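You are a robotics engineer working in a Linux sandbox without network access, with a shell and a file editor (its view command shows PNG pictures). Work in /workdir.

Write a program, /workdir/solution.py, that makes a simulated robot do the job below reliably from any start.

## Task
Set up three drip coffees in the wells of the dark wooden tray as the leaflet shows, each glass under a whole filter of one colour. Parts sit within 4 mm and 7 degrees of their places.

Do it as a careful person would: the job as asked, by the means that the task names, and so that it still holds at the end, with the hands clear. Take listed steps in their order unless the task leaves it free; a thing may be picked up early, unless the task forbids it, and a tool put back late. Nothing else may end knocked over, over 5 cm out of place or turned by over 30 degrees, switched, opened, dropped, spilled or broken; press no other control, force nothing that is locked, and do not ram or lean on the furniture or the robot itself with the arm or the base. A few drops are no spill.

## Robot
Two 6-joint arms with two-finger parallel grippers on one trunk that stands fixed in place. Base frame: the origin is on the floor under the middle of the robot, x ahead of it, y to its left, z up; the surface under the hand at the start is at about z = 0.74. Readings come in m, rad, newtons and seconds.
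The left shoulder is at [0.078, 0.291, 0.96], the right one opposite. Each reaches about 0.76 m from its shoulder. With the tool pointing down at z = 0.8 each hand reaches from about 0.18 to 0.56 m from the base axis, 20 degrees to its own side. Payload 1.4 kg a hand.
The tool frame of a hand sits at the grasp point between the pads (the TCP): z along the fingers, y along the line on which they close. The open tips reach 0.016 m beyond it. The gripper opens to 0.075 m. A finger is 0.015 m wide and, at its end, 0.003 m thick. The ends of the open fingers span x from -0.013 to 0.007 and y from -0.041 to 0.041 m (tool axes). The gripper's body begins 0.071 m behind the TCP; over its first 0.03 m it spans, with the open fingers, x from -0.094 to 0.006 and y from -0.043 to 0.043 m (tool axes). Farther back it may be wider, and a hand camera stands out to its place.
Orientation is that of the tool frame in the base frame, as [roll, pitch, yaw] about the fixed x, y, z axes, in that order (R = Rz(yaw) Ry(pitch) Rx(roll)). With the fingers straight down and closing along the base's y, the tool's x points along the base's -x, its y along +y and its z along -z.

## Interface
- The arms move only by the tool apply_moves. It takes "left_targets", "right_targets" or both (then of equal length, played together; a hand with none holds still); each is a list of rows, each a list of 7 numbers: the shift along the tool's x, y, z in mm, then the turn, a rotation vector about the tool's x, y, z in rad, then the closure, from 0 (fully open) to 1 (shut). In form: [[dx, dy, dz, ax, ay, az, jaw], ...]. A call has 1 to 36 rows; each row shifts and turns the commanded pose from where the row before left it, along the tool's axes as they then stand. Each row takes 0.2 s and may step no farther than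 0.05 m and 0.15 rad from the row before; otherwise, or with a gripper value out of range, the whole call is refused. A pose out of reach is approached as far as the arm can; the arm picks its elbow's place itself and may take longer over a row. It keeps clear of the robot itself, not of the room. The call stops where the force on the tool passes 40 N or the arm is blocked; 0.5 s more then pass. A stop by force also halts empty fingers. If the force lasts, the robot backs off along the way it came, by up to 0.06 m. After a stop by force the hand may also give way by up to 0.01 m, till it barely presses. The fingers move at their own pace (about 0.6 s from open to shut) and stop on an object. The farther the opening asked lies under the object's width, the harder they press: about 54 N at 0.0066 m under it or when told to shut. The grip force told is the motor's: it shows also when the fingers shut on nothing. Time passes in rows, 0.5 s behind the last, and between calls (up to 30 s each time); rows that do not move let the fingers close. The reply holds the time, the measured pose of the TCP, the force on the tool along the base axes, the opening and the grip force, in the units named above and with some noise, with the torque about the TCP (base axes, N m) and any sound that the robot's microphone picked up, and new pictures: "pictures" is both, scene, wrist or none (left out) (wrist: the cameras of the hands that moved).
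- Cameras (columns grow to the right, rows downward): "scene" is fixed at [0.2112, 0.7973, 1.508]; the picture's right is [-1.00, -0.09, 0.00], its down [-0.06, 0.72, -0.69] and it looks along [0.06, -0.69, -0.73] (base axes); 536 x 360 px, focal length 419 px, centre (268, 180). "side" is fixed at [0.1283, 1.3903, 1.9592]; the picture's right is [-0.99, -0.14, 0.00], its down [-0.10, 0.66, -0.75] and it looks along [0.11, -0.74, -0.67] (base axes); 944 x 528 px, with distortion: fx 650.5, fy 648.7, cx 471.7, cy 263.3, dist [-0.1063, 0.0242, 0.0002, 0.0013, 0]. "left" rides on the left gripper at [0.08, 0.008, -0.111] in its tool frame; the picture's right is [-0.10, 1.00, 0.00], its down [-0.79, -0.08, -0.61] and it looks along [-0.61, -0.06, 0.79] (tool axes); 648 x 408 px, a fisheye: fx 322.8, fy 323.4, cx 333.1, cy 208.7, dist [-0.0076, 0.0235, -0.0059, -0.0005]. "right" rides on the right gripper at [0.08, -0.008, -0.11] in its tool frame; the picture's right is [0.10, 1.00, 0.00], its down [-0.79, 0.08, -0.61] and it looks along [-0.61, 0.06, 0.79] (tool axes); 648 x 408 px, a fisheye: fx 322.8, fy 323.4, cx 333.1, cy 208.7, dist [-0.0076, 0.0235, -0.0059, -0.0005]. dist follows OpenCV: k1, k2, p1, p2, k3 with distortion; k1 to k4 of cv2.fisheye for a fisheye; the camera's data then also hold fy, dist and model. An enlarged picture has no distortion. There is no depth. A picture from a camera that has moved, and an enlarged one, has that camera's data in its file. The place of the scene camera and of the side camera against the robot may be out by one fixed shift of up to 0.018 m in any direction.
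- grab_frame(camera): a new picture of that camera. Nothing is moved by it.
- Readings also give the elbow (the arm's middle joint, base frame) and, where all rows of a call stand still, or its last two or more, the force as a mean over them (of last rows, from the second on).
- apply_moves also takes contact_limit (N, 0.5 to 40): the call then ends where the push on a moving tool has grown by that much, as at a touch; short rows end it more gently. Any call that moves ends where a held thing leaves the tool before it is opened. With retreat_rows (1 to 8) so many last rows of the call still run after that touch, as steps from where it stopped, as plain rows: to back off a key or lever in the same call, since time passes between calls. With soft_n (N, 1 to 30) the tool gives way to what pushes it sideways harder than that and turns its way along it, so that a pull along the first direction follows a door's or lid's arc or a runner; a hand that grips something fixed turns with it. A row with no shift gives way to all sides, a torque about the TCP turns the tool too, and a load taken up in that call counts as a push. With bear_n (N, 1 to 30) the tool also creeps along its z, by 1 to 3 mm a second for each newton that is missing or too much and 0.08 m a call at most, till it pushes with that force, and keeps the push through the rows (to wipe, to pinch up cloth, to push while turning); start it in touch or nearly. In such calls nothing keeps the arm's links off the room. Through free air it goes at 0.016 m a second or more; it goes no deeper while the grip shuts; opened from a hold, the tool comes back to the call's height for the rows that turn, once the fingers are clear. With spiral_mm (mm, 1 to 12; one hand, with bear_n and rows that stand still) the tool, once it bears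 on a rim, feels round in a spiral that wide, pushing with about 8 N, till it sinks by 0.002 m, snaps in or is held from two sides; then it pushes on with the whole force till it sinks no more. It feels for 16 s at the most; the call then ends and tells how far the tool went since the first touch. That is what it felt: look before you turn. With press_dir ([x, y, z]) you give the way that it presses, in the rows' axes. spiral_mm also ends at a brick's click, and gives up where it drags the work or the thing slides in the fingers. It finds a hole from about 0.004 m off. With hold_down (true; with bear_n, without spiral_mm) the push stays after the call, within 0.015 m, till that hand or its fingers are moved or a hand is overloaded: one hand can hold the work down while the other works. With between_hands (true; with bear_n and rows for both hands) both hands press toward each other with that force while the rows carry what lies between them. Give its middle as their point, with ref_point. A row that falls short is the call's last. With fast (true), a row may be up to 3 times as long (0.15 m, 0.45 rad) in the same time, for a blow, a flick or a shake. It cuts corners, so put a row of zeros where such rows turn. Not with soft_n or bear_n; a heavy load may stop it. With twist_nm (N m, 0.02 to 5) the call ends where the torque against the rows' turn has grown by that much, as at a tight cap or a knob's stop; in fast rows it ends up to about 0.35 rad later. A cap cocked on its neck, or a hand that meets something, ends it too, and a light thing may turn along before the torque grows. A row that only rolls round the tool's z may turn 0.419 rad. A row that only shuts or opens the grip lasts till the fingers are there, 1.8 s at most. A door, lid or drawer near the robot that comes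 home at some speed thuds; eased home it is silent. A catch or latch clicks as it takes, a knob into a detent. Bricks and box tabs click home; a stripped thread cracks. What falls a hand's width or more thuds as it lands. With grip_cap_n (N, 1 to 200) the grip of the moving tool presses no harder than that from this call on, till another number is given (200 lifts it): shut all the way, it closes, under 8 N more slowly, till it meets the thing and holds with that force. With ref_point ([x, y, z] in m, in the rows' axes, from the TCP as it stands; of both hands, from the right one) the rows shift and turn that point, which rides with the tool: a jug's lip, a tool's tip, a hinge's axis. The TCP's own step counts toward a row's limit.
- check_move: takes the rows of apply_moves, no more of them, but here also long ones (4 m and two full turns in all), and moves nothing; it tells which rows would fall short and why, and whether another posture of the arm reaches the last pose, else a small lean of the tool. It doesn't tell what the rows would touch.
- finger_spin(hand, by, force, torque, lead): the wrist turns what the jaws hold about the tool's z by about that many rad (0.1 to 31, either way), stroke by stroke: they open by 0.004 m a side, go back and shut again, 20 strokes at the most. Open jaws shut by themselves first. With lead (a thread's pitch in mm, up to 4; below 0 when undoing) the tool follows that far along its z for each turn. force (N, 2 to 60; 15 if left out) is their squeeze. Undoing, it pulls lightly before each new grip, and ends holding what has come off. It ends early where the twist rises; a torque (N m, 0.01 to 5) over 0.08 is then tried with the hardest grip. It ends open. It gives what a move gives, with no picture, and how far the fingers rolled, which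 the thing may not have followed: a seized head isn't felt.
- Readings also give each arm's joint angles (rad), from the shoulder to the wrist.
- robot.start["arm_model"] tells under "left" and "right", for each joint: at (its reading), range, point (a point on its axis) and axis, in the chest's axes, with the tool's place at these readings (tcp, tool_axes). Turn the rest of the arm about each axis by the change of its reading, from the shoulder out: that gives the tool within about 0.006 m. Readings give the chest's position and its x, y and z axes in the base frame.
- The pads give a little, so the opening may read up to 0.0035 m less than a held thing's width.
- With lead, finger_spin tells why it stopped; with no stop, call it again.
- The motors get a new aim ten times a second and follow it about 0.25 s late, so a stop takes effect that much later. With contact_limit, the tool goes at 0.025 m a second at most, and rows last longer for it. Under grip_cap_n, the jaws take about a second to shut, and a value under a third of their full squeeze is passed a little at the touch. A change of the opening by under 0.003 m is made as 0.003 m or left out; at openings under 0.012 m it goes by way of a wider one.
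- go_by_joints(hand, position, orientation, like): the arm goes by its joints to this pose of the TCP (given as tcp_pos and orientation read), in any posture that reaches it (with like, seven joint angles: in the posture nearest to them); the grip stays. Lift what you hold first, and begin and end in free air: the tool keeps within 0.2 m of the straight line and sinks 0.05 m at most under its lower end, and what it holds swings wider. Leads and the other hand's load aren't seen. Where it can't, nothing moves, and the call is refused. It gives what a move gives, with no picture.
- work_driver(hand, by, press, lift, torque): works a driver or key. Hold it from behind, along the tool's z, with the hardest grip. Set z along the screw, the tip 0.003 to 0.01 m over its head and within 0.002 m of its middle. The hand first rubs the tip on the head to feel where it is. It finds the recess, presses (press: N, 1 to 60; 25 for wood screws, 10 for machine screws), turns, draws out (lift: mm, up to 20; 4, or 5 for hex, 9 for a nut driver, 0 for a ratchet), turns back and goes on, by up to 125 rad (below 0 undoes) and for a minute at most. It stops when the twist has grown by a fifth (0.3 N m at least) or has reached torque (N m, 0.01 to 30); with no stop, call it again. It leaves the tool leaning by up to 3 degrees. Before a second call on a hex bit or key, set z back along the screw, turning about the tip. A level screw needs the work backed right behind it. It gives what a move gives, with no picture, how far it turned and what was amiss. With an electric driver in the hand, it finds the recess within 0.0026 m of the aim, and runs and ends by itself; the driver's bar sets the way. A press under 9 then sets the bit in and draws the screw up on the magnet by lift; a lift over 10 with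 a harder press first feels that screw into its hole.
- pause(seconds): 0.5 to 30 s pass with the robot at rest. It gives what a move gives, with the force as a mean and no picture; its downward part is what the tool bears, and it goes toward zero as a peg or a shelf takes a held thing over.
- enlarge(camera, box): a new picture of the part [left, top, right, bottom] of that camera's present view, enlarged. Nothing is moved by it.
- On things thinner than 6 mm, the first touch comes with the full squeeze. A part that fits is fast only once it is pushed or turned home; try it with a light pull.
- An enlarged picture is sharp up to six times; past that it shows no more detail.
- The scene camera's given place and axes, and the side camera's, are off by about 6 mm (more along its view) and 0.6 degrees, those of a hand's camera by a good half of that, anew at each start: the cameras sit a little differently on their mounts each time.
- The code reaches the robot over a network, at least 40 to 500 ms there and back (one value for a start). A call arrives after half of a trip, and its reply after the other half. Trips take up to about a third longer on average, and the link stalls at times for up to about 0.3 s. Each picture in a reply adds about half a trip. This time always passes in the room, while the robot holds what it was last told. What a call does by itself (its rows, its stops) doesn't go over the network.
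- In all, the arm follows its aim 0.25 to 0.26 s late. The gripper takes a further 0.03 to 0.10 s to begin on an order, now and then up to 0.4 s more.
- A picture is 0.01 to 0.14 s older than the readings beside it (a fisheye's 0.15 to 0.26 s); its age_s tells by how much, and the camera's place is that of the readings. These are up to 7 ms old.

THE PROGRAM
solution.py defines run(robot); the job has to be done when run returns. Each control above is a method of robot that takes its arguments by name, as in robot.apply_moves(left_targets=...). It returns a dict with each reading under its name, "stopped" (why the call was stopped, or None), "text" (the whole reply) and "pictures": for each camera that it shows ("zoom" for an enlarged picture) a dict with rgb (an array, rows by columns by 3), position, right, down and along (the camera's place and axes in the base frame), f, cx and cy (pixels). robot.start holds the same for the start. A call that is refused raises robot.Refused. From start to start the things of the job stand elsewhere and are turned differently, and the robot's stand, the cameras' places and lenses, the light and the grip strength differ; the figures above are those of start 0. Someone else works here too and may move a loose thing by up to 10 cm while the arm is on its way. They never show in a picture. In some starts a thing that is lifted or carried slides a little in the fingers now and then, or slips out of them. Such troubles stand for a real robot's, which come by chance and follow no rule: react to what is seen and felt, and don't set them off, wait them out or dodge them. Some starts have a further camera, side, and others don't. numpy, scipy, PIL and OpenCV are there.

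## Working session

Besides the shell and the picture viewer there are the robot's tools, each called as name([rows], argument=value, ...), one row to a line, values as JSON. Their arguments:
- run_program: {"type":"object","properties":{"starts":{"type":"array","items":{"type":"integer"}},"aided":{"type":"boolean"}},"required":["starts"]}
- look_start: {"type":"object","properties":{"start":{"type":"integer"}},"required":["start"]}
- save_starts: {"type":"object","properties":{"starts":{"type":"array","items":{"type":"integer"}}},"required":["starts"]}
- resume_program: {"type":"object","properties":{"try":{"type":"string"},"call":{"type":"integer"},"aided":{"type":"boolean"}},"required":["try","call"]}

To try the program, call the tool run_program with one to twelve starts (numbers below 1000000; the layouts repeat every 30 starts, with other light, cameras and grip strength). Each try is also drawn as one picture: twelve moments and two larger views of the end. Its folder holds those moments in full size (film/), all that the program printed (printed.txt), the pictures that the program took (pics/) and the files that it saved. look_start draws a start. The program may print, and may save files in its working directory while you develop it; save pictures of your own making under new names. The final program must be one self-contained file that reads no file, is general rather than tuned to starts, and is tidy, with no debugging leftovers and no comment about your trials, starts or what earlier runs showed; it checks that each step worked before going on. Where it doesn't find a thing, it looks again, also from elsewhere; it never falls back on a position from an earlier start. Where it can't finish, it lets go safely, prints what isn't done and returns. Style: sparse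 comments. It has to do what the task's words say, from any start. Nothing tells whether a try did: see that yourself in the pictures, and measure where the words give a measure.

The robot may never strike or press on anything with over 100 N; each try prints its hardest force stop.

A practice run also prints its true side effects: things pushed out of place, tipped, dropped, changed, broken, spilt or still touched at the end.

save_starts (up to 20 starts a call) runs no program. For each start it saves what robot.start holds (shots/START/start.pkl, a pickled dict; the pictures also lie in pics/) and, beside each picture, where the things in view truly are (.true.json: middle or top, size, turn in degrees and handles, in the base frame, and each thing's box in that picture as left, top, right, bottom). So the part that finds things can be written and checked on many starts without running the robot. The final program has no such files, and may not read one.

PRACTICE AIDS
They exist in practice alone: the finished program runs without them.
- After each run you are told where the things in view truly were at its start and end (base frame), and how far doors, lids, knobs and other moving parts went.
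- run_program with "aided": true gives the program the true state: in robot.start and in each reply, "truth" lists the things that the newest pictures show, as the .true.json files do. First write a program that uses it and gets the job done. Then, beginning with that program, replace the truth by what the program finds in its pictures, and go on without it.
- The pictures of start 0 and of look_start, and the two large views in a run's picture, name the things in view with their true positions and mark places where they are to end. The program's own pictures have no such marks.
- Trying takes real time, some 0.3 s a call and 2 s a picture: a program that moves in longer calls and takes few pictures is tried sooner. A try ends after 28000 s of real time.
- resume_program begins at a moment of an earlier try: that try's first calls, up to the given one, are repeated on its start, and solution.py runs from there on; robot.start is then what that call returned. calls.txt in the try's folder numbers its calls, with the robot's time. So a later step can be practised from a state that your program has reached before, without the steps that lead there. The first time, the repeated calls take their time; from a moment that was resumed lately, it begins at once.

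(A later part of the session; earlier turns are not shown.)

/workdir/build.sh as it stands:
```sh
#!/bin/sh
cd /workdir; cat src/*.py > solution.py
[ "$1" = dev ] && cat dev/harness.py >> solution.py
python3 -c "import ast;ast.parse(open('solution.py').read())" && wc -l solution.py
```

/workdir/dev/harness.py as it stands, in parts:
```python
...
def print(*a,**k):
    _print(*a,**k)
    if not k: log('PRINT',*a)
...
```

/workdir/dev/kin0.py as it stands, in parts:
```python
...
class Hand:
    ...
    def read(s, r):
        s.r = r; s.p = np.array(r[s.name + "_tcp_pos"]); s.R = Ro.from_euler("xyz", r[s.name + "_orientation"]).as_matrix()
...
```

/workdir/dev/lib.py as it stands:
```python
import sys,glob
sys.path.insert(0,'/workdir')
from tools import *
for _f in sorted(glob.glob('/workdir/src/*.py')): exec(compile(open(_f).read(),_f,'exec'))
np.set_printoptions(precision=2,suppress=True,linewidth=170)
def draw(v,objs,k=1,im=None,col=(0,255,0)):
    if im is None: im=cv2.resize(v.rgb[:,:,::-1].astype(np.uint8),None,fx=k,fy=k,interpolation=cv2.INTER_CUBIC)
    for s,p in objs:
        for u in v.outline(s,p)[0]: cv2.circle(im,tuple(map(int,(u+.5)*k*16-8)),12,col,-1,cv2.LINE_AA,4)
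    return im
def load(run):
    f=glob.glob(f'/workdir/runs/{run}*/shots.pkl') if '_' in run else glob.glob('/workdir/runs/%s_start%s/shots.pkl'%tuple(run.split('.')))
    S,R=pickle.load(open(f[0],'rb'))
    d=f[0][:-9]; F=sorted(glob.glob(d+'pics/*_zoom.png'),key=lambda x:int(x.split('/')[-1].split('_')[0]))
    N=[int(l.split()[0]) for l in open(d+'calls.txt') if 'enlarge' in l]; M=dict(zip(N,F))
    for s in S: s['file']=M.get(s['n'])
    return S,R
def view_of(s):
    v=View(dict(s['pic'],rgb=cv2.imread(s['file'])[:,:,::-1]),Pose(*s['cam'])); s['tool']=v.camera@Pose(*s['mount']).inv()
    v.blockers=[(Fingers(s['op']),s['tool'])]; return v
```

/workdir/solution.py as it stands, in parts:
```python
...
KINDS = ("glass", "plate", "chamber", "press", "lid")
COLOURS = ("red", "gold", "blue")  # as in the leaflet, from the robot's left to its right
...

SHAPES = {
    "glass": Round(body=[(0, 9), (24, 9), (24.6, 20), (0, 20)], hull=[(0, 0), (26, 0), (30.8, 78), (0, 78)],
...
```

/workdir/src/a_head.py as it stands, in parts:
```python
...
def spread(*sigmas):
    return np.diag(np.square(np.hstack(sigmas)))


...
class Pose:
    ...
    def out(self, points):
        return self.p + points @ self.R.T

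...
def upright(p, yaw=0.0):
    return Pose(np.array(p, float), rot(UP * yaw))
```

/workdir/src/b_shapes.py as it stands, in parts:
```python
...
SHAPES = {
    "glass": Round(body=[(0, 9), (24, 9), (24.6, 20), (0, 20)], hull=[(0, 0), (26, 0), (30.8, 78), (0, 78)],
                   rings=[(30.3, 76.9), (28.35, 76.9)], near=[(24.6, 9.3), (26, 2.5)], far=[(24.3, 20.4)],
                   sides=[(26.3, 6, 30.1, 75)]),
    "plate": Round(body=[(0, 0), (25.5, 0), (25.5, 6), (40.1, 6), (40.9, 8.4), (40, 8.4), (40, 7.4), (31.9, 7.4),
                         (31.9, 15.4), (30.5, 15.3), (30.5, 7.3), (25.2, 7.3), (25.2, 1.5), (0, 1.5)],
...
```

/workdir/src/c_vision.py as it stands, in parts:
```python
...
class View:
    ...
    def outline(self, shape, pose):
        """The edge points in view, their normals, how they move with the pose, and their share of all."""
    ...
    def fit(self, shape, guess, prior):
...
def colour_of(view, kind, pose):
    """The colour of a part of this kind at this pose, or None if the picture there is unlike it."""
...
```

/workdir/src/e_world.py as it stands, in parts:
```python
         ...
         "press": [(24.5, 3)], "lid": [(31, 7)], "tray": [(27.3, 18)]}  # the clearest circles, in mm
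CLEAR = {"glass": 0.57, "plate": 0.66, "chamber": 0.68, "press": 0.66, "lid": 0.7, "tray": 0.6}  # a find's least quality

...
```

```bash
cd /workdir && pkill -f t_survey.py; grep -h -A3 '"plate": Round' runs/020_start106/*.py 2>/dev/null | head -5; ls runs/020_start106/ ; cat dev/gauge.py | head -30
cat > /tmp/t.py <<'EOF'
import sys; sys.path.insert(0,'/workdir/dev')
from t_survey import *
def one(run):
    S,_=load(run); out=[]
    for i,s in enumerate(S[:14]):
        v=view_of(s)
        for t in s['truth']:
            k=t['name'].split()
            if k[-1]=='plate':
                P=[p for p in s['parts'] if p[0]=='plate' and p[1]==k[0]]
                g=upright([*t['centre'][:2],t['foot_top_z'][0]])
                if v.outline(SHAPES['plate'],g)[3]>.6:
                    f=v.fit(SHAPES['plate'],g,spread([.008]*3,[.03]*3))
                    if f: out.append('%d%s q%.2f s%.2f %s'%(i,k[0][0],f.quality,f.share,colour_of(v,'plate',f.pose)))
    print(run,*out,sep=' | ')
for r in sys.argv[1:]: one(r)
EOF
python3 /tmp/t.py 013.39 013.44 013.50 019.61 019.60
```

```text
    "plate": Round(body=[(0, 0), (25.5, 0), (25.5, 6), (40.7, 6), (41, 8.1), (39.5, 8.1), (39.5, 7.5), (31.8, 7.5),
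                         (31.8, 15.4), (30.2, 15.4), (29.8, 7.6), (24.9, 7.6), (24.5, 1.5), (0, 1.5)],
                   rings=[(41, 8.1)], near=[(31.85, 15.4)], far=[(30.2, 15.45), (24.9, 7.65)]),
    "chamber": Round(body=[(0, 0), (26, 0), (27.5, 2), (27.5, 53.5), (29.5, 53.5), (29.5, 56), (26.5, 56),
calls.txt
film
film.png
log.txt
pics
printed.txt
shots.pkl
solution.py
from lib import *
class Rob: pass
r=Rob(); r.start=start(0); b=Belief(); arms={n:Arm(r,n,b) for n in('left','right')}
ALL=[]
for run in sys.argv[1:]:
    S,_=load(run); E={'left':[],'right':[]}
    for s in S:
        if s['pic']['f']<600 or s['load']: continue
        tool=Pose(*s['cam'])@Pose(*s['mount']).inv(); read=arms[s['hand']].chain.pose(s['angles'])
        for k,c,p,R,ok,slot in s['parts']:
            if ok and k!='tray' and flat(p-tool.p)<.04:
                T=[t for t in s['truth'] if t['name'].split()[-1]==k and flat(np.array(t['centre'])-p)<.04]
                if T:
                    e=p-[*T[0]['centre'][:2],T[0]['foot_top_z'][0]]; E[s['hand']].append(np.r_[(tool.p-e-read.p)*1e3,np.degrees(rotvec(tool.R@read.R.T)),e*1e3]); ALL.append((run,s['hand'],s['angles'],E[s['hand']][-1],tool.p))
    for h,e in E.items():
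        if e: e=np.array(e); print(run,h[0],len(e),'true-read',e[:,:6].mean(0).round(1),'sd',e[:,:3].std(0).round(1),'est-true',e[:,6:8].mean(0).round(1))
pickle.dump(ALL,open('dev/gauge.pkl','wb'))
013.39 | 0r q0.81 s0.62 red | 0b q0.89 s0.74 blue | 1r q0.88 s1.00 red | 1b q0.91 s1.00 blue | 2r q0.90 s0.85 red | 2b q0.88 s1.00 blue | 3r q0.87 s1.00 red | 3g q0.52 s1.00 gold | 3b q0.73 s0.74 blue | 11r q0.73 s0.79 red | 11g q0.62 s1.00 gold | 12b q0.74 s0.74 blue
013.44 | 1r q0.87 s0.74 red | 1b q0.89 s1.00 blue | 2r q0.89 s0.95 red | 2b q0.87 s1.00 blue | 3r q0.86 s1.00 red | 3g q0.59 s1.00 gold | 11r q0.74 s0.77 red | 11g q0.71 s1.00 gold | 12r q0.83 s1.00 red | 12b q0.83 s0.80 blue
013.50 | 0r q0.81 s0.77 red | 0g q0.65 s0.62 gold | 0b q0.86 s0.92 blue | 1r q0.85 s1.00 red | 1b q0.90 s1.00 blue | 2r q0.87 s1.00 red | 2b q0.84 s1.00 blue | 3r q0.86 s1.00 red | 3g q0.57 s1.00 gold | 11r q0.77 s0.63 red | 11g q0.73 s1.00 gold | 12r q0.85 s1.00 red
019.61 | 0r q0.83 s1.00 red | 0g q0.61 s0.68 gold | 0b q0.82 s1.00 blue | 1r q0.86 s1.00 red | 1g q0.55 s1.00 gold | 1b q0.85 s1.00 blue | 2r q0.85 s1.00 red | 2g q0.60 s0.80 gold | 2b q0.76 s0.87 blue | 3r q0.71 s0.73 red | 3g q0.62 s1.00 gold | 11g q0.71 s1.00 gold | 12r q0.79 s0.81 red
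019.60 | 0r q0.86 s1.00 red | 0g q0.74 s1.00 gold | 1r q0.89 s1.00 red | 1g q0.66 s1.00 gold | 1b q0.79 s1.00 blue | 2r q0.78 s1.00 red | 2g q0.76 s1.00 gold | 3g q0.78 s0.80 gold | 12g q0.71 s0.65 gold | 12b q0.80 s0.93 blue
```

```bash
cd /workdir && grep -A22 '^SHAPES' runs/020_start106/solution.py | head -24
cat > /tmp/t.py <<'EOF'
import sys; sys.path.insert(0,'/workdir/dev')
from t_survey import *
src=open('/workdir/runs/020_start106/solution.py').read(); i=src.index('SHAPES = {'); j=src.index('}',i)+1
OLD=eval(src[i+9:j])
from collections import defaultdict
def one(run):
    S,_=load(run); out=[]
    for i,s in enumerate(S[:14]):
        v=view_of(s)
        for t in s['truth']:
            k=t['name'].split()
            if k[-1] in KINDS[1:]:
                g=upright([*t['centre'][:2],t['foot_top_z'][0]])
                if v.outline(SHAPES[k[-1]],g)[3]>.7:
                    f=[v.fit(H[k[-1]],g,spread([.008]*3,[.03]*3)) for H in (OLD,SHAPES)]
                    if all(f): out.append((k[-1],k[0],f[0].quality,f[1].quality,np.linalg.norm(g.p-v.camera.p)))
    return out
with mp.Pool(2) as P: O=sum(P.map(one,sys.argv[1:]),[])
for k in KINDS[1:]:
    for c in COLOURS:
        a=np.array([o[2:] for o in O if o[:2]==(k,c)]); print(k,c,len(a),'old',np.percentile(a[:,0],[10,30,50,80]),'new',np.percentile(a[:,1],[10,30,50,80]))
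EOF
python3 /tmp/t.py 013.39 013.44 013.50 019.61 019.60 019.65 013.41 020.101
```

```text
SHAPES = {
    "glass": Round(body=[(0, 9), (24, 9), (24.6, 20), (0, 20)], hull=[(0, 0), (26, 0), (30.8, 78), (0, 78)],
                   rings=[(30.3, 76.9), (28.35, 76.9)], near=[(24.6, 9.3), (26, 2.5)], far=[(24.3, 20.4)],
                   sides=[(26.3, 6, 30.1, 75)]),
    "plate": Round(body=[(0, 0), (25.5, 0), (25.5, 6), (40.7, 6), (41, 8.1), (39.5, 8.1), (39.5, 7.5), (31.8, 7.5),
                         (31.8, 15.4), (30.2, 15.4), (29.8, 7.6), (24.9, 7.6), (24.5, 1.5), (0, 1.5)],
                   rings=[(41, 8.1)], near=[(31.85, 15.4)], far=[(30.2, 15.45), (24.9, 7.65)]),
    "chamber": Round(body=[(0, 0), (26, 0), (27.5, 2), (27.5, 53.5), (29.5, 53.5), (29.5, 56), (26.5, 56),
                           (26.5, 22), (0, 22)],
                     rings=[(26.5, 56), (29.5, 56), (27.5, 2)], sides=[(27.52, 5, 27.52, 52)]),
    "press": Round(body=[(0, 0), (24, 0.7), (24.55, 3.5), (23.3, 3.5), (23.3, 1.5), (2.8, 1.5), (2.8, 19), (5.7, 21),
                         (5.55, 32.5), (0, 32.5)],
                   rings=[(24.55, 3.5), (24, 0.7), (5.55, 32.5)], sides=[(5.75, 22, 5.75, 31), (2.85, 5, 2.85, 18)]),
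    "lid": Round(body=[(0, 0), (25, 0), (25, 6.2), (30.85, 6.2), (31.1, 7.1), (5, 11.5), (5, 15), (7.2, 16.7),
                       (6.95, 27.4), (0, 27.4)],
                 rings=[(31.1, 7.1), (30.85, 6.2), (6.95, 27.4), (7.2, 16.7)], sides=[(7.25, 18, 7.25, 26)]),
    "tray": Tray(),
}


# ---------------------------------------------------------------- pictures

TONES = np.array([[0.2, 0.2, 0.2], [1.2, -1.2, 0.0], [0.0, -1.0, 1.0]], np.float32)
plate red 30 old [0.81 0.9  0.92 0.95] new [0.78 0.85 0.86 0.88]
plate gold 29 old [0.59 0.64 0.7  0.76] new [0.57 0.61 0.66 0.73]
plate blue 18 old [0.81 0.9  0.94 0.95] new [0.75 0.82 0.85 0.89]
chamber red 35 old [0.81 0.85 0.91 0.93] new [0.8  0.84 0.9  0.93]
chamber gold 28 old [0.72 0.78 0.81 0.86] new [0.72 0.78 0.81 0.85]
chamber blue 32 old [0.8  0.85 0.88 0.93] new [0.8  0.84 0.87 0.92]
press red 37 old [0.82 0.88 0.89 0.9 ] new [0.74 0.8  0.84 0.86]
press gold 37 old [0.61 0.73 0.78 0.83] new [0.45 0.66 0.72 0.77]
press blue 35 old [0.83 0.86 0.89 0.91] new [0.73 0.8  0.82 0.85]
lid red 31 old [0.9  0.92 0.92 0.94] new [0.85 0.87 0.91 0.92]
lid gold 29 old [0.67 0.78 0.8  0.85] new [0.67 0.74 0.76 0.81]
lid blue 36 old [0.89 0.92 0.93 0.95] new [0.88 0.9  0.91 0.92]
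```

```bash
cd /workdir && python3 - <<'EOF'
import sys; sys.path.insert(0,'dev'); from ed import *
sub(E,'''CLEAR = {"glass": 0.57, "plate": 0.66, "chamber": 0.68, "press": 0.66, "lid": 0.7, "tray": 0.6}  # a find's least quality''','''CLEAR = {"glass": 0.57, "plate": 0.6, "chamber": 0.68, "press": 0.61, "lid": 0.68, "tray": 0.6}  # least fit of a find''')
EOF
./build.sh dev; (nohup python3 dev/t_survey.py 013.39 013.41 013.44 013.50 019.61 019.65 019.69 019.75 019.76 020.109 020.103 020.106 > dev/t_survey.out 2>&1 &)
```

```text
1655 solution.py
```

run_program(starts=[103,106,109,113,24,25,26,27,28,29,30,11], aided=true)

```text
start 103: the program ran to its end; ended at 1574 s after 961 calls; force stops 0; side effects: none; picture: runs/025_start103/film.png
truly, at the start (base frame, m): coffee tray middle [0.382, -0.02, 0.749], turned -88.0 degrees; coffee glass middle [0.238, 0.315, 0.779], turned 70.0 degrees; red filter plate middle [0.475, 0.398, 0.772], turned -92.0 degrees; red filter chamber middle [0.506, -0.123, 0.768], turned 0.0 degrees; red filter press middle [0.261, 0.048, 0.756], turned -102.0 degrees; red filter lid middle [0.28, -0.472, 0.754], turned -162.0 degrees; coffee glass middle [0.253, 0.171, 0.779], turned -99.0 degrees; gold filter plate middle [0.595, 0.395, 0.772], turned -92.0 degrees; gold filter chamber middle [0.206, -0.261, 0.768], turned 160.0 degrees; gold filter press middle [0.458, -0.28, 0.756], turned 94.0 degrees; gold filter lid middle [0.434, -0.361, 0.754], turned 88.0 degrees; coffee glass middle [0.503, 0.189, 0.779], turned -94.0 degrees; blue filter plate middle [0.356, 0.402, 0.772], turned -92.0 degrees; blue filter chamber middle [0.303, -0.308, 0.768], turned 23.0 degrees; blue filter press middle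 [0.498, 0.038, 0.756], turned 38.0 degrees; blue filter lid middle [0.554, -0.376, 0.754], turned -92.0 degrees
truly, at the end (base frame, m): coffee tray middle [0.382, -0.02, 0.749], turned -88.0 degrees; coffee glass middle [0.385, -0.135, 0.79], turned -55.0 degrees; red filter plate middle [0.38, 0.096, 0.831], turned -137.0 degrees; red filter chamber middle [0.38, 0.097, 0.859], turned -40.0 degrees; red filter press middle [0.381, 0.097, 0.869], turned -60.0 degrees; red filter lid middle [0.379, 0.096, 0.895], turned -40.0 degrees; coffee glass middle [0.378, 0.095, 0.79], turned -98.0 degrees; gold filter plate middle [0.383, -0.02, 0.831], turned -146.0 degrees; gold filter chamber middle [0.384, -0.019, 0.859], turned -128.0 degrees; gold filter press middle [0.384, -0.019, 0.869], turned 132.0 degrees; gold filter lid middle [0.385, -0.019, 0.895], turned 138.0 degrees; coffee glass middle [0.383, -0.021, 0.79], turned -136.0 degrees; blue filter plate middle [0.387, -0.135, 0.831], turned -168.0 degrees; blue filter chamber middle [0.386, -0.135, 0.859], turned 52.0 degrees; blue filter press middle [0.387, -0.135, 0.869], turned -7.0 degrees; blue filter lid middle [0.387, -0.135, 0.895], turned -67.0 degrees
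The three coffees are set up.
VERDICT ok worst 3.7
calls 960 sim 1572.9 real 1232

start 106: the program ran to its end; ended at 1653 s after 1072 calls; force stops 0; side effects: none; picture: runs/025_start106/film.png
truly, at the start (base frame, m): coffee tray middle [0.396, 0.042, 0.749], turned -93.0 degrees; coffee glass middle [0.237, 0.305, 0.779], turned 173.0 degrees; red filter plate middle [0.358, 0.431, 0.772], turned -106.0 degrees; red filter chamber middle [0.4, -0.261, 0.768], turned 111.0 degrees; red filter press middle [0.241, -0.001, 0.756], turned -131.0 degrees; red filter lid middle [0.227, -0.32, 0.754], turned 121.0 degrees; coffee glass middle [0.53, 0.274, 0.779], turned 62.0 degrees; gold filter plate middle [0.474, 0.398, 0.772], turned -106.0 degrees; gold filter chamber middle [0.216, -0.22, 0.768], turned 102.0 degrees; gold filter press middle [0.227, 0.215, 0.756], turned -50.0 degrees; gold filter lid middle [0.358, -0.35, 0.754], turned -79.0 degrees; coffee glass middle [0.531, 0.053, 0.779], turned 61.0 degrees; blue filter plate middle [0.243, 0.463, 0.772], turned -106.0 degrees; blue filter chamber middle [0.222, -0.477, 0.768], turned 21.0 degrees; blue filter press middle [0.359, 0.278, 0.756], turned 104.0 degrees; blue filter lid middle [0.502, -0.308, 0.754], turned 128.0 degrees
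truly, at the end (base frame, m): coffee tray middle [0.396, 0.042, 0.749], turned -93.0 degrees; coffee glass middle [0.39, -0.074, 0.79], turned 86.0 degrees; red filter plate middle [0.403, 0.156, 0.831], turned -157.0 degrees; red filter chamber middle [0.404, 0.157, 0.859], turned 162.0 degrees; red filter press middle [0.404, 0.157, 0.869], turned -106.0 degrees; red filter lid middle [0.404, 0.157, 0.895], turned -164.0 degrees; coffee glass middle [0.403, 0.156, 0.79], turned 42.0 degrees; gold filter plate middle [0.396, 0.042, 0.831], turned -157.0 degrees; gold filter chamber middle [0.397, 0.043, 0.859], turned 153.0 degrees; gold filter press middle [0.397, 0.042, 0.869], turned -39.0 degrees; gold filter lid middle [0.397, 0.043, 0.895], turned -24.0 degrees; coffee glass middle [0.396, 0.041, 0.79], turned 28.0 degrees; blue filter plate middle [0.389, -0.074, 0.831], turned 128.0 degrees; blue filter chamber middle [0.389, -0.074, 0.859], turned 151.0 degrees; blue filter press middle [0.388, -0.073, 0.869], turned 59.0 degrees; blue filter lid middle [0.388, -0.075, 0.895], turned 164.0 degrees
The three coffees are set up.
VERDICT ok worst 2.9
calls 1071 sim 1652.0 real 1354

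start 109: the program ran to its end; ended at 1719 s after 996 calls; force stops 0; side effects: none; picture: runs/025_start109/film.png
truly, at the start (base frame, m): coffee tray middle [0.37, -0.037, 0.749], turned -90.0 degrees; coffee glass middle [0.201, 0.218, 0.779], turned 22.0 degrees; red filter plate middle [0.47, 0.329, 0.772], turned -95.0 degrees; red filter chamber middle [0.587, -0.326, 0.768], turned -23.0 degrees; red filter press middle [0.222, -0.064, 0.756], turned -109.0 degrees; red filter lid middle [0.209, -0.526, 0.754], turned -5.0 degrees; coffee glass middle [0.392, 0.216, 0.779], turned -99.0 degrees; gold filter plate middle [0.589, 0.319, 0.772], turned -95.0 degrees; gold filter chamber middle [0.338, -0.457, 0.768], turned 53.0 degrees; gold filter press middle [0.216, -0.163, 0.756], turned -71.0 degrees; gold filter lid middle [0.257, -0.245, 0.754], turned 6.0 degrees; coffee glass middle [0.511, 0.096, 0.779], turned 125.0 degrees; blue filter plate middle [0.35, 0.34, 0.772], turned -95.0 degrees; blue filter chamber middle [0.252, -0.347, 0.768], turned 74.0 degrees; blue filter press middle [0.181, 0.119, 0.756], turned -53.0 degrees; blue filter lid middle [0.375, -0.341, 0.754], turned 74.0 degrees
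truly, at the end (base frame, m): coffee tray middle [0.37, -0.037, 0.749], turned -90.0 degrees; coffee glass middle [0.369, -0.152, 0.79], turned -29.0 degrees; red filter plate middle [0.37, 0.078, 0.831], turned -135.0 degrees; red filter chamber middle [0.371, 0.078, 0.859], turned 30.0 degrees; red filter press middle [0.371, 0.078, 0.869], turned -113.0 degrees; red filter lid middle [0.37, 0.078, 0.895], turned 136.0 degrees; coffee glass middle [0.371, 0.078, 0.79], turned -121.0 degrees; gold filter plate middle [0.371, -0.035, 0.831], turned -144.0 degrees; gold filter chamber middle [0.371, -0.034, 0.859], turned 124.0 degrees; gold filter press middle [0.216, -0.163, 0.756], turned -71.0 degrees; gold filter lid middle [0.257, -0.245, 0.754], turned 6.0 degrees; coffee glass middle [0.371, -0.036, 0.79], turned 80.0 degrees; blue filter plate middle [0.37, -0.151, 0.831], turned -160.0 degrees; blue filter chamber middle [0.369, -0.151, 0.859], turned 160.0 degrees; blue filter press middle [0.181, 0.119, 0.756], turned -53.0 degrees; blue filter lid middle [0.375, -0.341, 0.754], turned 74.0 degrees
Not in place: gold press, blue press, gold lid, blue lid
VERDICT ['gold press d199 t0 z0.740', 'gold lid d237 t0 z0.740', 'blue press d330 t0 z0.740', 'blue lid d189 t0 z0.740'] worst 330.4
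calls 995 sim 1718.9 real 1532

start 113: the program ran to its end; ended at 1751 s after 1279 calls; force stops 0; side effects: none; picture: runs/025_start113/film.png
truly, at the start (base frame, m): coffee tray middle [0.536, 0.061, 0.749], turned -88.0 degrees; coffee glass middle [0.692, 0.15, 0.779], turned -36.0 degrees; red filter plate middle [0.581, 0.481, 0.772], turned -77.0 degrees; red filter chamber middle [0.676, 0.037, 0.768], turned 98.0 degrees; red filter press middle [0.4, -0.021, 0.756], turned 116.0 degrees; red filter lid middle [0.42, -0.436, 0.754], turned -34.0 degrees; coffee glass middle [0.506, 0.313, 0.779], turned 5.0 degrees; gold filter plate middle [0.699, 0.507, 0.772], turned -77.0 degrees; gold filter chamber middle [0.509, -0.232, 0.768], turned -100.0 degrees; gold filter press middle [0.424, -0.114, 0.756], turned -163.0 degrees; gold filter lid middle [0.622, -0.317, 0.754], turned 6.0 degrees; coffee glass middle [0.661, 0.367, 0.779], turned 158.0 degrees; blue filter plate middle [0.464, 0.455, 0.772], turned -77.0 degrees; blue filter chamber middle [0.664, -0.063, 0.768], turned 147.0 degrees; blue filter press middle [0.403, 0.273, 0.756], turned -151.0 degrees; blue filter lid middle [0.403, -0.251, 0.754], turned 128.0 degrees
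truly, at the end (base frame, m): coffee tray middle [0.537, 0.061, 0.749], turned -88.0 degrees; coffee glass middle [0.542, -0.055, 0.79], turned -65.0 degrees; red filter plate middle [0.534, 0.176, 0.831], turned -112.0 degrees; red filter chamber middle [0.532, 0.177, 0.859], turned 175.0 degrees; red filter press middle [0.533, 0.177, 0.869], turned 144.0 degrees; red filter lid middle [0.532, 0.177, 0.895], turned 53.0 degrees; coffee glass middle [0.533, 0.175, 0.79], turned -11.0 degrees; gold filter plate middle [0.536, 0.062, 0.831], turned -91.0 degrees; gold filter chamber middle [0.537, 0.062, 0.859], turned -71.0 degrees; gold filter press middle [0.537, 0.062, 0.869], turned -141.0 degrees; gold filter lid middle [0.538, 0.063, 0.895], turned 45.0 degrees; coffee glass middle [0.536, 0.061, 0.79], turned 125.0 degrees; blue filter plate middle [0.543, -0.055, 0.831], turned -136.0 degrees; blue filter chamber middle [0.543, -0.054, 0.859], turned 169.0 degrees; blue filter press middle [0.544, -0.054, 0.869], turned 177.0 degrees; blue filter lid middle [0.543, -0.054, 0.895], turned 147.0 degrees
Trouble: the fingers do not get down to the red chamber
The three coffees are set up.
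VERDICT ok worst 3.0
calls 1278 sim 1750.1 real 1360

start 24: the program ran to its end; ended at 1419 s after 1174 calls; force stops 0; side effects: none; picture: runs/025_start24/film.png
truly, at the start (base frame, m): coffee tray middle [0.53, 0.05, 0.749], turned -90.0 degrees; coffee glass middle [0.451, 0.337, 0.779], turned -157.0 degrees; red filter plate middle [0.524, 0.444, 0.772], turned -98.0 degrees; red filter chamber middle [0.648, -0.11, 0.768], turned 103.0 degrees; red filter press middle [0.698, 0.135, 0.756], turned -55.0 degrees; red filter lid middle [0.391, -0.292, 0.754], turned -138.0 degrees; coffee glass middle [0.379, 0.177, 0.779], turned 129.0 degrees; gold filter plate middle [0.643, 0.427, 0.772], turned -98.0 degrees; gold filter chamber middle [0.438, -0.191, 0.768], turned -34.0 degrees; gold filter press middle [0.414, 0.022, 0.756], turned -6.0 degrees; gold filter lid middle [0.57, -0.211, 0.754], turned 35.0 degrees; coffee glass middle [0.588, 0.305, 0.779], turned 100.0 degrees; blue filter plate middle [0.405, 0.461, 0.772], turned -98.0 degrees; blue filter chamber middle [0.396, -0.429, 0.768], turned -107.0 degrees; blue filter press middle [0.655, 0.001, 0.756], turned -127.0 degrees; blue filter lid middle [0.687, -0.291, 0.754], turned 38.0 degrees
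truly, at the end (base frame, m): coffee tray middle [0.53, 0.05, 0.749], turned -90.0 degrees; coffee glass middle [0.53, 0.049, 0.79], turned 169.0 degrees; red filter plate middle [0.53, 0.165, 0.831], turned -132.0 degrees; red filter chamber middle [0.53, 0.164, 0.859], turned 151.0 degrees; red filter press middle [0.529, 0.164, 0.869], turned 1.0 degrees; red filter lid middle [0.531, 0.165, 0.895], turned -71.0 degrees; coffee glass middle [0.531, 0.166, 0.79], turned 135.0 degrees; gold filter plate middle [0.53, 0.05, 0.831], turned -137.0 degrees; gold filter chamber middle [0.531, 0.051, 0.859], turned -28.0 degrees; gold filter press middle [0.532, 0.051, 0.869], turned 4.0 degrees; gold filter lid middle [0.531, 0.052, 0.895], turned 67.0 degrees; coffee glass middle [0.532, -0.066, 0.79], turned 57.0 degrees; blue filter plate middle [0.532, -0.065, 0.831], turned -160.0 degrees; blue filter chamber middle [0.531, -0.064, 0.859], turned -62.0 degrees; blue filter press middle [0.532, -0.064, 0.869], turned 164.0 degrees; blue filter lid middle [0.531, -0.063, 0.895], turned 63.0 degrees
Trouble: the left arm stopped: stopped in row 6 (left hand): the held thing left the tool; the commanded pose is now the measured one
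Trouble: the gold chamber has left the fingers
Trouble: the fingers do not get down to the blue press
The three coffees are set up.
VERDICT ok worst 2.2
calls 1173 sim 1418.7 real 1277

start 25: the program ran to its end; ended at 1018 s after 851 calls; force stops 0; side effects: none; picture: runs/025_start25/film.png
truly, at the start (base frame, m): coffee tray middle [0.413, 0.067, 0.749], turned -86.0 degrees; coffee glass middle [0.288, 0.348, 0.779], turned 91.0 degrees; red filter plate middle [0.494, 0.474, 0.772], turned -93.0 degrees; red filter chamber middle [0.631, -0.172, 0.768], turned -151.0 degrees; red filter press middle [0.585, 0.058, 0.756], turned 148.0 degrees; red filter lid middle [0.375, -0.412, 0.754], turned 3.0 degrees; coffee glass middle [0.378, 0.326, 0.779], turned 147.0 degrees; gold filter plate middle [0.614, 0.467, 0.772], turned -93.0 degrees; gold filter chamber middle [0.578, -0.056, 0.768], turned 62.0 degrees; gold filter press middle [0.276, -0.037, 0.756], turned -100.0 degrees; gold filter lid middle [0.538, -0.447, 0.754], turned 57.0 degrees; coffee glass middle [0.582, 0.325, 0.779], turned 67.0 degrees; blue filter plate middle [0.374, 0.48, 0.772], turned -93.0 degrees; blue filter chamber middle [0.282, -0.252, 0.768], turned 170.0 degrees; blue filter press middle [0.269, 0.058, 0.756], turned -136.0 degrees; blue filter lid middle [0.542, -0.302, 0.754], turned 74.0 degrees
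truly, at the end (base frame, m): coffee tray middle [0.413, 0.067, 0.749], turned -86.0 degrees; coffee glass middle [0.413, 0.067, 0.79], turned 46.0 degrees; red filter plate middle [0.406, 0.182, 0.831], turned -135.0 degrees; red filter chamber middle [0.405, 0.183, 0.859], turned -111.0 degrees; red filter lid middle [0.405, 0.184, 0.895], turned 77.0 degrees; coffee glass middle [0.406, 0.181, 0.79], turned 123.0 degrees; gold filter plate middle [0.413, 0.068, 0.831], turned -144.0 degrees; gold filter chamber middle [0.414, 0.068, 0.859], turned 83.0 degrees; gold filter press middle [0.414, 0.068, 0.869], turned -65.0 degrees; gold filter lid middle [0.414, 0.069, 0.895], turned 121.0 degrees; coffee glass middle [0.422, -0.048, 0.79], turned 20.0 degrees; blue filter plate middle [0.421, -0.049, 0.831], turned -166.0 degrees; blue filter chamber middle [0.422, -0.048, 0.859], turned 171.0 degrees; blue filter press middle [0.422, -0.048, 0.869], turned -173.0 degrees; blue filter lid middle [0.421, -0.048, 0.895], turned 109.0 degrees; plate rest middle [0.494, 0.474, 0.752], turned -93.0 degrees
The three coffees are set up.
VERDICT ok worst 2.5
calls 850 sim 1018.1 real 1018

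start 26: the program ran to its end; ended at 1053 s after 899 calls; force stops 0; side effects: none; picture: runs/025_start26/film.png
truly, at the start (base frame, m): coffee tray middle [0.412, 0.041, 0.749], turned -81.0 degrees; coffee glass middle [0.352, 0.325, 0.779], turned -54.0 degrees; red filter plate middle [0.393, 0.473, 0.772], turned -80.0 degrees; red filter chamber middle [0.635, -0.291, 0.768], turned -18.0 degrees; red filter press middle [0.402, -0.232, 0.756], turned -164.0 degrees; red filter lid middle [0.528, -0.289, 0.754], turned 163.0 degrees; coffee glass middle [0.571, 0.134, 0.779], turned -97.0 degrees; gold filter plate middle [0.511, 0.494, 0.772], turned -80.0 degrees; gold filter chamber middle [0.274, 0.053, 0.768], turned 112.0 degrees; gold filter press middle [0.267, -0.12, 0.756], turned -153.0 degrees; gold filter lid middle [0.403, -0.448, 0.754], turned 109.0 degrees; coffee glass middle [0.455, 0.289, 0.779], turned -167.0 degrees; blue filter plate middle [0.275, 0.451, 0.772], turned -80.0 degrees; blue filter chamber middle [0.281, -0.267, 0.768], turned 40.0 degrees; blue filter press middle [0.273, 0.152, 0.756], turned -45.0 degrees; blue filter lid middle [0.576, -0.177, 0.754], turned -126.0 degrees
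truly, at the end (base frame, m): coffee tray middle [0.412, 0.041, 0.749], turned -81.0 degrees; coffee glass middle [0.393, 0.154, 0.79], turned -83.0 degrees; red filter plate middle [0.392, 0.155, 0.831], turned -131.0 degrees; red filter chamber middle [0.393, 0.156, 0.859], turned 36.0 degrees; red filter press middle [0.393, 0.156, 0.869], turned -122.0 degrees; red filter lid middle [0.393, 0.156, 0.895], turned -144.0 degrees; coffee glass middle [0.431, -0.074, 0.79], turned -136.0 degrees; gold filter plate middle [0.413, 0.041, 0.831], turned -140.0 degrees; gold filter chamber middle [0.414, 0.041, 0.859], turned 137.0 degrees; gold filter press middle [0.415, 0.041, 0.869], turned -125.0 degrees; gold filter lid middle [0.414, 0.042, 0.895], turned 177.0 degrees; coffee glass middle [0.413, 0.04, 0.79], turned 158.0 degrees; blue filter plate middle [0.43, -0.074, 0.831], turned 170.0 degrees; blue filter chamber middle [0.43, -0.073, 0.859], turned 74.0 degrees; blue filter press middle [0.431, -0.072, 0.869], turned -79.0 degrees; blue filter lid middle [0.43, -0.072, 0.895], turned -96.0 degrees
The three coffees are set up.
VERDICT ok worst 3.0
calls 898 sim 1052.7 real 1016

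start 27: the program ran to its end; ended at 1274 s after 924 calls; force stops 0; side effects: none; picture: runs/025_start27/film.png
truly, at the start (base frame, m): coffee tray middle [0.38, -0.1, 0.749], turned -90.0 degrees; coffee glass middle [0.221, 0.068, 0.779], turned 59.0 degrees; red filter plate middle [0.374, 0.224, 0.772], turned -86.0 degrees; red filter chamber middle [0.439, -0.371, 0.768], turned 65.0 degrees; red filter press middle [0.5, -0.04, 0.756], turned -173.0 degrees; red filter lid middle [0.356, -0.585, 0.754], turned 11.0 degrees; coffee glass middle [0.462, 0.431, 0.779], turned -173.0 degrees; gold filter plate middle [0.494, 0.232, 0.772], turned -86.0 degrees; gold filter chamber middle [0.56, -0.509, 0.768], turned 87.0 degrees; gold filter press middle [0.248, -0.275, 0.756], turned 81.0 degrees; gold filter lid middle [0.262, -0.586, 0.754], turned 160.0 degrees; coffee glass middle [0.501, 0.047, 0.779], turned 165.0 degrees; blue filter plate middle [0.254, 0.216, 0.772], turned -86.0 degrees; blue filter chamber middle [0.336, -0.333, 0.768], turned -97.0 degrees; blue filter press middle [0.282, -0.154, 0.756], turned -1.0 degrees; blue filter lid middle [0.523, -0.251, 0.754], turned -53.0 degrees
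truly, at the end (base frame, m): coffee tray middle [0.38, -0.1, 0.749], turned -90.0 degrees; coffee glass middle [0.379, -0.215, 0.79], turned 76.0 degrees; red filter plate middle [0.379, 0.016, 0.831], turned -115.0 degrees; red filter chamber middle [0.379, 0.016, 0.859], turned 121.0 degrees; red filter press middle [0.379, 0.016, 0.869], turned 156.0 degrees; red filter lid middle [0.378, 0.016, 0.895], turned 102.0 degrees; coffee glass middle [0.38, 0.015, 0.79], turned 138.0 degrees; gold filter plate middle [0.381, -0.1, 0.831], turned -129.0 degrees; gold filter chamber middle [0.38, -0.099, 0.859], turned 122.0 degrees; gold filter press middle [0.38, -0.099, 0.869], turned 25.0 degrees; gold filter lid middle [0.381, -0.099, 0.895], turned -111.0 degrees; coffee glass middle [0.381, -0.101, 0.79], turned 120.0 degrees; blue filter plate middle [0.379, -0.216, 0.831], turned -52.0 degrees; blue filter chamber middle [0.38, -0.215, 0.859], turned -86.0 degrees; blue filter press middle [0.38, -0.216, 0.869], turned -66.0 degrees; blue filter lid middle [0.379, -0.215, 0.895], turned -113.0 degrees
The three coffees are set up.
VERDICT ok worst 2.2
calls 923 sim 1273.9 real 1130

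start 28: the program ran to its end; ended at 1504 s after 905 calls; force stops 0; side effects: none; picture: runs/025_start28/film.png
truly, at the start (base frame, m): coffee tray middle [0.519, 0.082, 0.749], turned -115.0 degrees; coffee glass middle [0.354, 0.324, 0.779], turned 116.0 degrees; red filter plate middle [0.463, 0.472, 0.772], turned -83.0 degrees; red filter chamber middle [0.62, -0.418, 0.768], turned -131.0 degrees; red filter press middle [0.435, -0.17, 0.756], turned -69.0 degrees; red filter lid middle [0.392, -0.275, 0.754], turned -77.0 degrees; coffee glass middle [0.5, 0.366, 0.779], turned -75.0 degrees; gold filter plate middle [0.582, 0.487, 0.772], turned -83.0 degrees; gold filter chamber middle [0.302, -0.249, 0.768], turned -84.0 degrees; gold filter press middle [0.305, 0.063, 0.756], turned -172.0 degrees; gold filter lid middle [0.551, -0.171, 0.754], turned 60.0 degrees; coffee glass middle [0.618, 0.376, 0.779], turned 135.0 degrees; blue filter plate middle [0.344, 0.458, 0.772], turned -83.0 degrees; blue filter chamber middle [0.484, -0.445, 0.768], turned -63.0 degrees; blue filter press middle [0.34, 0.168, 0.756], turned -8.0 degrees; blue filter lid middle [0.711, -0.304, 0.754], turned 176.0 degrees
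truly, at the end (base frame, m): coffee tray middle [0.519, 0.082, 0.749], turned -115.0 degrees; coffee glass middle [0.395, 0.123, 0.769], turned 155.0 degrees; red filter plate middle [0.568, 0.187, 0.831], turned -120.0 degrees; red filter chamber middle [0.568, 0.187, 0.859], turned -43.0 degrees; red filter press middle [0.567, 0.188, 0.869], turned -30.0 degrees; red filter lid middle [0.567, 0.188, 0.895], turned -13.0 degrees; coffee glass middle [0.569, 0.186, 0.79], turned -96.0 degrees; gold filter plate middle [0.582, 0.487, 0.772], turned -83.0 degrees; gold filter chamber middle [0.302, -0.249, 0.768], turned -84.0 degrees; gold filter press middle [0.305, 0.063, 0.756], turned -172.0 degrees; gold filter lid middle [0.551, -0.171, 0.754], turned 60.0 degrees; coffee glass middle [0.472, -0.023, 0.79], turned 85.0 degrees; blue filter plate middle [0.472, -0.022, 0.831], turned -154.0 degrees; blue filter chamber middle [0.472, -0.022, 0.859], turned -10.0 degrees; blue filter press middle [0.472, -0.022, 0.869], turned -33.0 degrees; blue filter lid middle [0.472, -0.022, 0.895], turned -150.0 degrees
Trouble: the left arm stopped: stopped in row 11 (left hand): the held thing left the tool; the commanded pose is now the measured one
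Trouble: the clear glass has left the fingers
Not in place: clear glass, gold plate, gold chamber, gold press, gold lid
VERDICT ['gold glass d115 t0 z0.751', 'gold plate d410 t0 z0.764', 'gold chamber d396 t0 z0.740', 'gold press d215 t0 z0.740'] worst 409.9
calls 904 sim 1503.2 real 1200

start 29: the program ran to its end; ended at 1239 s after 926 calls; force stops 0; side effects: none; picture: runs/025_start29/film.png
truly, at the start (base frame, m): coffee tray middle [0.364, 0.124, 0.749], turned -93.0 degrees; coffee glass middle [0.529, 0.239, 0.779], turned 0.0 degrees; red filter plate middle [0.402, 0.518, 0.772], turned -86.0 degrees; red filter chamber middle [0.324, -0.359, 0.768], turned -27.0 degrees; red filter press middle [0.224, 0.064, 0.756], turned 85.0 degrees; red filter lid middle [0.286, -0.222, 0.754], turned -45.0 degrees; coffee glass middle [0.241, 0.264, 0.779], turned 172.0 degrees; gold filter plate middle [0.522, 0.527, 0.772], turned -86.0 degrees; gold filter chamber middle [0.212, -0.114, 0.768], turned -85.0 degrees; gold filter press middle [0.528, 0.006, 0.756], turned -115.0 degrees; gold filter lid middle [0.507, -0.383, 0.754], turned -61.0 degrees; coffee glass middle [0.499, 0.096, 0.779], turned 116.0 degrees; blue filter plate middle [0.283, 0.509, 0.772], turned -86.0 degrees; blue filter chamber middle [0.476, -0.087, 0.768], turned -92.0 degrees; blue filter press middle [0.263, 0.357, 0.756], turned -83.0 degrees; blue filter lid middle [0.431, -0.253, 0.754], turned 26.0 degrees
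truly, at the end (base frame, m): coffee tray middle [0.364, 0.124, 0.749], turned -93.0 degrees; coffee glass middle [0.363, 0.123, 0.79], turned -34.0 degrees; red filter plate middle [0.369, 0.239, 0.831], turned -130.0 degrees; red filter chamber middle [0.371, 0.239, 0.859], turned 75.0 degrees; red filter press middle [0.37, 0.239, 0.869], turned 106.0 degrees; red filter lid middle [0.37, 0.239, 0.895], turned 10.0 degrees; coffee glass middle [0.357, 0.009, 0.79], turned 103.0 degrees; gold filter plate middle [0.364, 0.124, 0.831], turned -145.0 degrees; gold filter chamber middle [0.364, 0.125, 0.859], turned 59.0 degrees; gold filter press middle [0.365, 0.124, 0.869], turned -78.0 degrees; gold filter lid middle [0.364, 0.126, 0.895], turned 5.0 degrees; coffee glass middle [0.369, 0.239, 0.79], turned 108.0 degrees; blue filter plate middle [0.357, 0.008, 0.831], turned -172.0 degrees; blue filter chamber middle [0.358, 0.009, 0.859], turned -50.0 degrees; blue filter press middle [0.357, 0.008, 0.869], turned 170.0 degrees; blue filter lid middle [0.359, 0.008, 0.895], turned 65.0 degrees
The three coffees are set up.
VERDICT ok worst 2.0
calls 925 sim 1238.3 real 1118

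start 30: the program ran to its end; ended at 1580 s after 963 calls; force stops 0; side effects: none; picture: runs/025_start30/film.png
truly, at the start (base frame, m): coffee tray middle [0.412, 0.048, 0.749], turned 95.0 degrees; coffee glass middle [0.272, 0.281, 0.779], turned 164.0 degrees; red filter plate middle [0.348, 0.43, 0.772], turned -89.0 degrees; red filter chamber middle [0.484, -0.232, 0.768], turned -47.0 degrees; red filter press middle [0.203, -0.113, 0.756], turned 118.0 degrees; red filter lid middle [0.318, -0.391, 0.754], turned 46.0 degrees; coffee glass middle [0.622, 0.258, 0.779], turned 136.0 degrees; gold filter plate middle [0.468, 0.433, 0.772], turned -89.0 degrees; gold filter chamber middle [0.294, -0.161, 0.768], turned 87.0 degrees; gold filter press middle [0.235, 0.042, 0.756], turned 26.0 degrees; gold filter lid middle [0.312, -0.272, 0.754], turned -101.0 degrees; coffee glass middle [0.501, 0.32, 0.779], turned -112.0 degrees; blue filter plate middle [0.228, 0.428, 0.772], turned -89.0 degrees; blue filter chamber middle [0.535, -0.045, 0.768], turned 101.0 degrees; blue filter press middle [0.251, 0.171, 0.756], turned 96.0 degrees; blue filter lid middle [0.534, -0.368, 0.754], turned 118.0 degrees
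truly, at the end (base frame, m): coffee tray middle [0.412, 0.048, 0.749], turned 95.0 degrees; coffee glass middle [0.412, 0.048, 0.79], turned 167.0 degrees; red filter plate middle [0.403, 0.162, 0.831], turned -136.0 degrees; red filter chamber middle [0.403, 0.162, 0.859], turned -3.0 degrees; red filter press middle [0.403, 0.161, 0.869], turned -90.0 degrees; red filter lid middle [0.403, 0.163, 0.895], turned 154.0 degrees; coffee glass middle [0.421, -0.068, 0.79], turned 95.0 degrees; gold filter plate middle [0.413, 0.048, 0.831], turned -147.0 degrees; gold filter chamber middle [0.413, 0.048, 0.859], turned 114.0 degrees; gold filter press middle [0.414, 0.049, 0.869], turned 23.0 degrees; gold filter lid middle [0.414, 0.048, 0.895], turned -97.0 degrees; coffee glass middle [0.402, 0.161, 0.79], turned -137.0 degrees; blue filter plate middle [0.422, -0.067, 0.831], turned -115.0 degrees; blue filter chamber middle [0.423, -0.067, 0.859], turned 128.0 degrees; blue filter press middle [0.424, -0.067, 0.869], turned 49.0 degrees; blue filter lid middle [0.423, -0.066, 0.895], turned 148.0 degrees
Trouble: the left arm stopped: it cannot go there
The three coffees are set up.
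VERDICT ok worst 2.2
calls 962 sim 1579.3 real 1298

start 11: the program ran to its end; ended at 1062 s after 910 calls; force stops 0; side effects: none; picture: runs/025_start11/film.png
truly, at the start (base frame, m): coffee tray middle [0.43, -0.05, 0.749], turned -90.0 degrees; coffee glass middle [0.577, 0.063, 0.779], turned -102.0 degrees; red filter plate middle [0.417, 0.385, 0.772], turned -79.0 degrees; red filter chamber middle [0.526, -0.318, 0.768], turned -6.0 degrees; red filter press middle [0.234, -0.25, 0.756], turned 52.0 degrees; red filter lid middle [0.321, -0.509, 0.754], turned -32.0 degrees; coffee glass middle [0.403, 0.201, 0.779], turned 57.0 degrees; gold filter plate middle [0.534, 0.407, 0.772], turned -79.0 degrees; gold filter chamber middle [0.623, -0.448, 0.768], turned -6.0 degrees; gold filter press middle [0.558, -0.182, 0.756], turned -96.0 degrees; gold filter lid middle [0.3, -0.372, 0.754], turned 37.0 degrees; coffee glass middle [0.551, 0.237, 0.779], turned -36.0 degrees; blue filter plate middle [0.299, 0.363, 0.772], turned -79.0 degrees; blue filter chamber middle [0.632, -0.258, 0.768], turned 101.0 degrees; blue filter press middle [0.277, -0.147, 0.756], turned 65.0 degrees; blue filter lid middle [0.452, -0.485, 0.754], turned -82.0 degrees
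truly, at the end (base frame, m): coffee tray middle [0.43, -0.05, 0.749], turned -90.0 degrees; coffee glass middle [0.43, -0.166, 0.79], turned -129.0 degrees; red filter plate middle [0.431, 0.066, 0.831], turned -125.0 degrees; red filter chamber middle [0.43, 0.066, 0.859], turned 40.0 degrees; red filter press middle [0.431, 0.067, 0.869], turned 116.0 degrees; red filter lid middle [0.43, 0.067, 0.895], turned 63.0 degrees; coffee glass middle [0.431, 0.065, 0.79], turned 46.0 degrees; gold filter plate middle [0.43, -0.051, 0.831], turned -137.0 degrees; gold filter chamber middle [0.431, -0.05, 0.859], turned 42.0 degrees; gold filter press middle [0.431, -0.049, 0.869], turned -132.0 degrees; gold filter lid middle [0.431, -0.049, 0.895], turned 121.0 degrees; coffee glass middle [0.43, -0.051, 0.79], turned -73.0 degrees; blue filter plate middle [0.43, -0.165, 0.831], turned 168.0 degrees; blue filter chamber middle [0.431, -0.165, 0.859], turned 117.0 degrees; blue filter press middle [0.431, -0.165, 0.869], turned 26.0 degrees; blue filter lid middle [0.429, -0.164, 0.895], turned -37.0 degrees
The three coffees are set up.
VERDICT ok worst 2.2
calls 909 sim 1061.8 real 1027
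```

```bash
cd /workdir; cat dev/t_survey.out; grep -v "  look\|     fit\|     grip\|lower True\|placed\|picked True" runs/025_start109/log.txt | sed -e 's/array//g' -e 's/  */ /g' | cut -c1-210 | head -70
```

```text
013.39 77s n16 mean [-8.6  0.5] sd [1.5 1.3] bad [] unsure ['clear glass', 'blue press']
013.41 86s n16 mean [0.4 0.3] sd [0.6 0.5] bad [] unsure []
013.44 94s n16 mean [ 2.9 -0.7] sd [0.4 0.4] bad ['gold filter plate WRONG'] unsure ['gold plate']
013.50 89s n16 mean [-4.3  0.7] sd [1.2 1.1] bad [] unsure ['blue chamber']
019.61 97s n16 mean [ 0.1 -1.9] sd [1.8 0.8] bad [] unsure []
019.65 99s n16 mean [-5.7 -1.3] sd [0.5 0.9] bad ['red filter chamber'] unsure ['clear glass', 'red chamber']
019.69 92s n16 mean [-8.8  0.9] sd [0.9 1.1] bad [] unsure ['clear glass', 'blue chamber']
019.75 93s n16 mean [ 0.7 -1.6] sd [1.1 0.7] bad [] unsure []
019.76 93s n16 mean [-4.8  2.9] sd [2.8 1.2] bad [] unsure ['gold plate']
020.109 88s n16 mean [ 0.1 -0.4] sd [0.9 1.1] bad ['blue filter chamber'] unsure ['gold plate', 'red chamber', 'blue chamber']
020.103 80s n16 mean [2.8 2. ] sd [1.4 0.8] bad [] unsure []
020.106 78s n16 mean [-4.2  3. ] sd [2.4 1. ] bad [] unsure []
 7 14 calibrate left True [ 83.9 12.0 -115.3]
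 31 50 calibrate right True [ 81.5 -7.8 -112.9]
 51 76 left dq [ 1.0 -0.2 0.1 -0.6 -2.3 2.2] tool [-0.9 -1.1 -3.7] [0.2 0.3 0.6] base [-2.6 0.3 -4.7]
 51 76 right dq [-0.2 0.5 -0.4 0.0 0.2 -1.9] tool [-0.1 0.9 -4.6] [-0.1 -0.3 -0.6] base [ 0.5 0.6 -1.9]
 51 76 unsure
 51 76 PICK clear glass left tilt 0.3 cost 0.0 slot 0 spot None
 103 172 PICK clear glass left tilt 0.3 cost 0.1 slot 1 spot None
 158 236 PICK clear glass left tilt -0.0 cost 1.5 slot None spot [0.2 0.0 0.7]
 197 285 PICK clear glass right tilt 0.3 cost 0.1 slot 2 spot None
 244 351 PICK red plate left tilt 0.3 cost 0.0 slot 0 spot None
 296 418 PICK gold plate left tilt 0.3 cost 0.1 slot 1 spot None
 349 482 PICK blue plate left tilt 0.5 cost 0.7 slot 2 spot None
 412 556 PICK gold chamber right tilt 0.3 cost 0.0 slot 1 spot None
 465 627 PICK red chamber right tilt 0.4 cost 0.2 slot 0 spot None
 509 686 PICK blue chamber right tilt 0.2 cost 0.4 slot 2 spot None
 557 748 PICK red press left tilt 0.1 cost 1.5 slot 0 spot None
 569 775 picked False open 35.7
 569 775 HUNT red press
 576 794 hunted 7 ('red press', True, ([221.9, -64.6, 740.0]))
 576 794 PICK gold press right tilt 0.1 cost 1.3 slot 1 spot None
 584 810 picked False open 37.4
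 584 810 HUNT gold press
 590 819 hunted 6 ('gold press', True, ([ 216.1, -163.7, 740.0]))
 590 819 PICK gold press right tilt 0.1 cost 1.7 slot 1 spot None
 598 834 picked False open 37.4
 598 834 HUNT gold press
 604 844 hunted 6 ('gold press', True, ([ 216.2, -163.6, 740.0]))
 604 844 PICK red press left tilt 0.1 cost 2.4 slot 0 spot None
 614 869 picked False open 35.7
 614 869 HUNT red press
 622 890 hunted 8 ('red press', True, ([222.1, -64.5, 740.0]))
 622 890 PICK gold press right tilt 0.1 cost 2.8 slot 1 spot None
 630 904 picked False open 37.4
 630 904 HUNT gold press
 636 913 hunted 6 ('gold press', True, ([ 216.1, -163.5, 740.0]))
 636 913 PICK red press left tilt 0.1 cost 3.1 slot 0 spot None
 693 989 PICK gold press right tilt 0.1 cost 3.2 slot 1 spot None
 702 1011 picked False open 37.4
 702 1011 HUNT gold press
 708 1021 hunted 6 ('gold press', True, ([ 216.1, -163.5, 740.0]))
 708 1021 PICK gold press left tilt -0.0 cost 1.5 slot None spot [0.4 0.2 0.7]
 718 1061 picked False open 35.7
 718 1061 HUNT gold press
 726 1082 hunted 8 ('gold press', True, ([ 216.2, -163.6, 740.0]))
 726 1082 PICK gold press right tilt 0.1 cost 4.3 slot 1 spot None
 734 1109 picked False open 37.4
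 734 1109 HUNT gold press
 740 1118 hunted 6 ('gold press', True, ([ 216.1, -163.6, 740.0]))
 740 1118 PICK gold press left tilt -0.0 cost 2.9 slot None spot [0.4 0.2 0.7]
 750 1158 picked False open 35.7
 750 1158 HUNT gold press
 758 1178 hunted 8 ('gold press', True, ([ 216.2, -163.6, 740.0]))
 758 1178 PICK gold press right tilt 0.1 cost 4.7 slot 1 spot None
 766 1206 picked False open 37.4
 766 1206 HUNT gold press
 772 1216 hunted 6 ('gold press', True, ([ 216.2, -163.6, 740.0]))
 772 1216 PICK gold press left tilt -0.0 cost 4.0 slot None spot [0.4 0.2 0.7]
 785 1257 picked False open 35.7
 785 1257 HUNT gold press
 793 1278 hunted 8 ('gold press', True, ([ 216.2, -163.5, 740.0]))
 793 1278 PICK blue press left tilt -0.0 cost 3.8 slot None spot [0.3 0.2 0.7]
 802 1313 picked False open 35.7
 802 1313 HUNT blue press
 808 1323 hunted 6 ('blue press', True, ([181.0, 118.8, 740.0]))
 808 1323 PICK gold press right tilt 0.1 cost 5.8 slot 1 spot None
 817 1359 picked False open 37.4
 817 1359 PICK blue press left tilt -0.0 cost 5.3 slot None spot [0.3 0.2 0.7]
 826 1387 picked False open 35.7
 826 1387 HUNT blue press
 832 1397 hunted 6 ('blue press', True, ([181.2, 118.8, 740.0]))
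```

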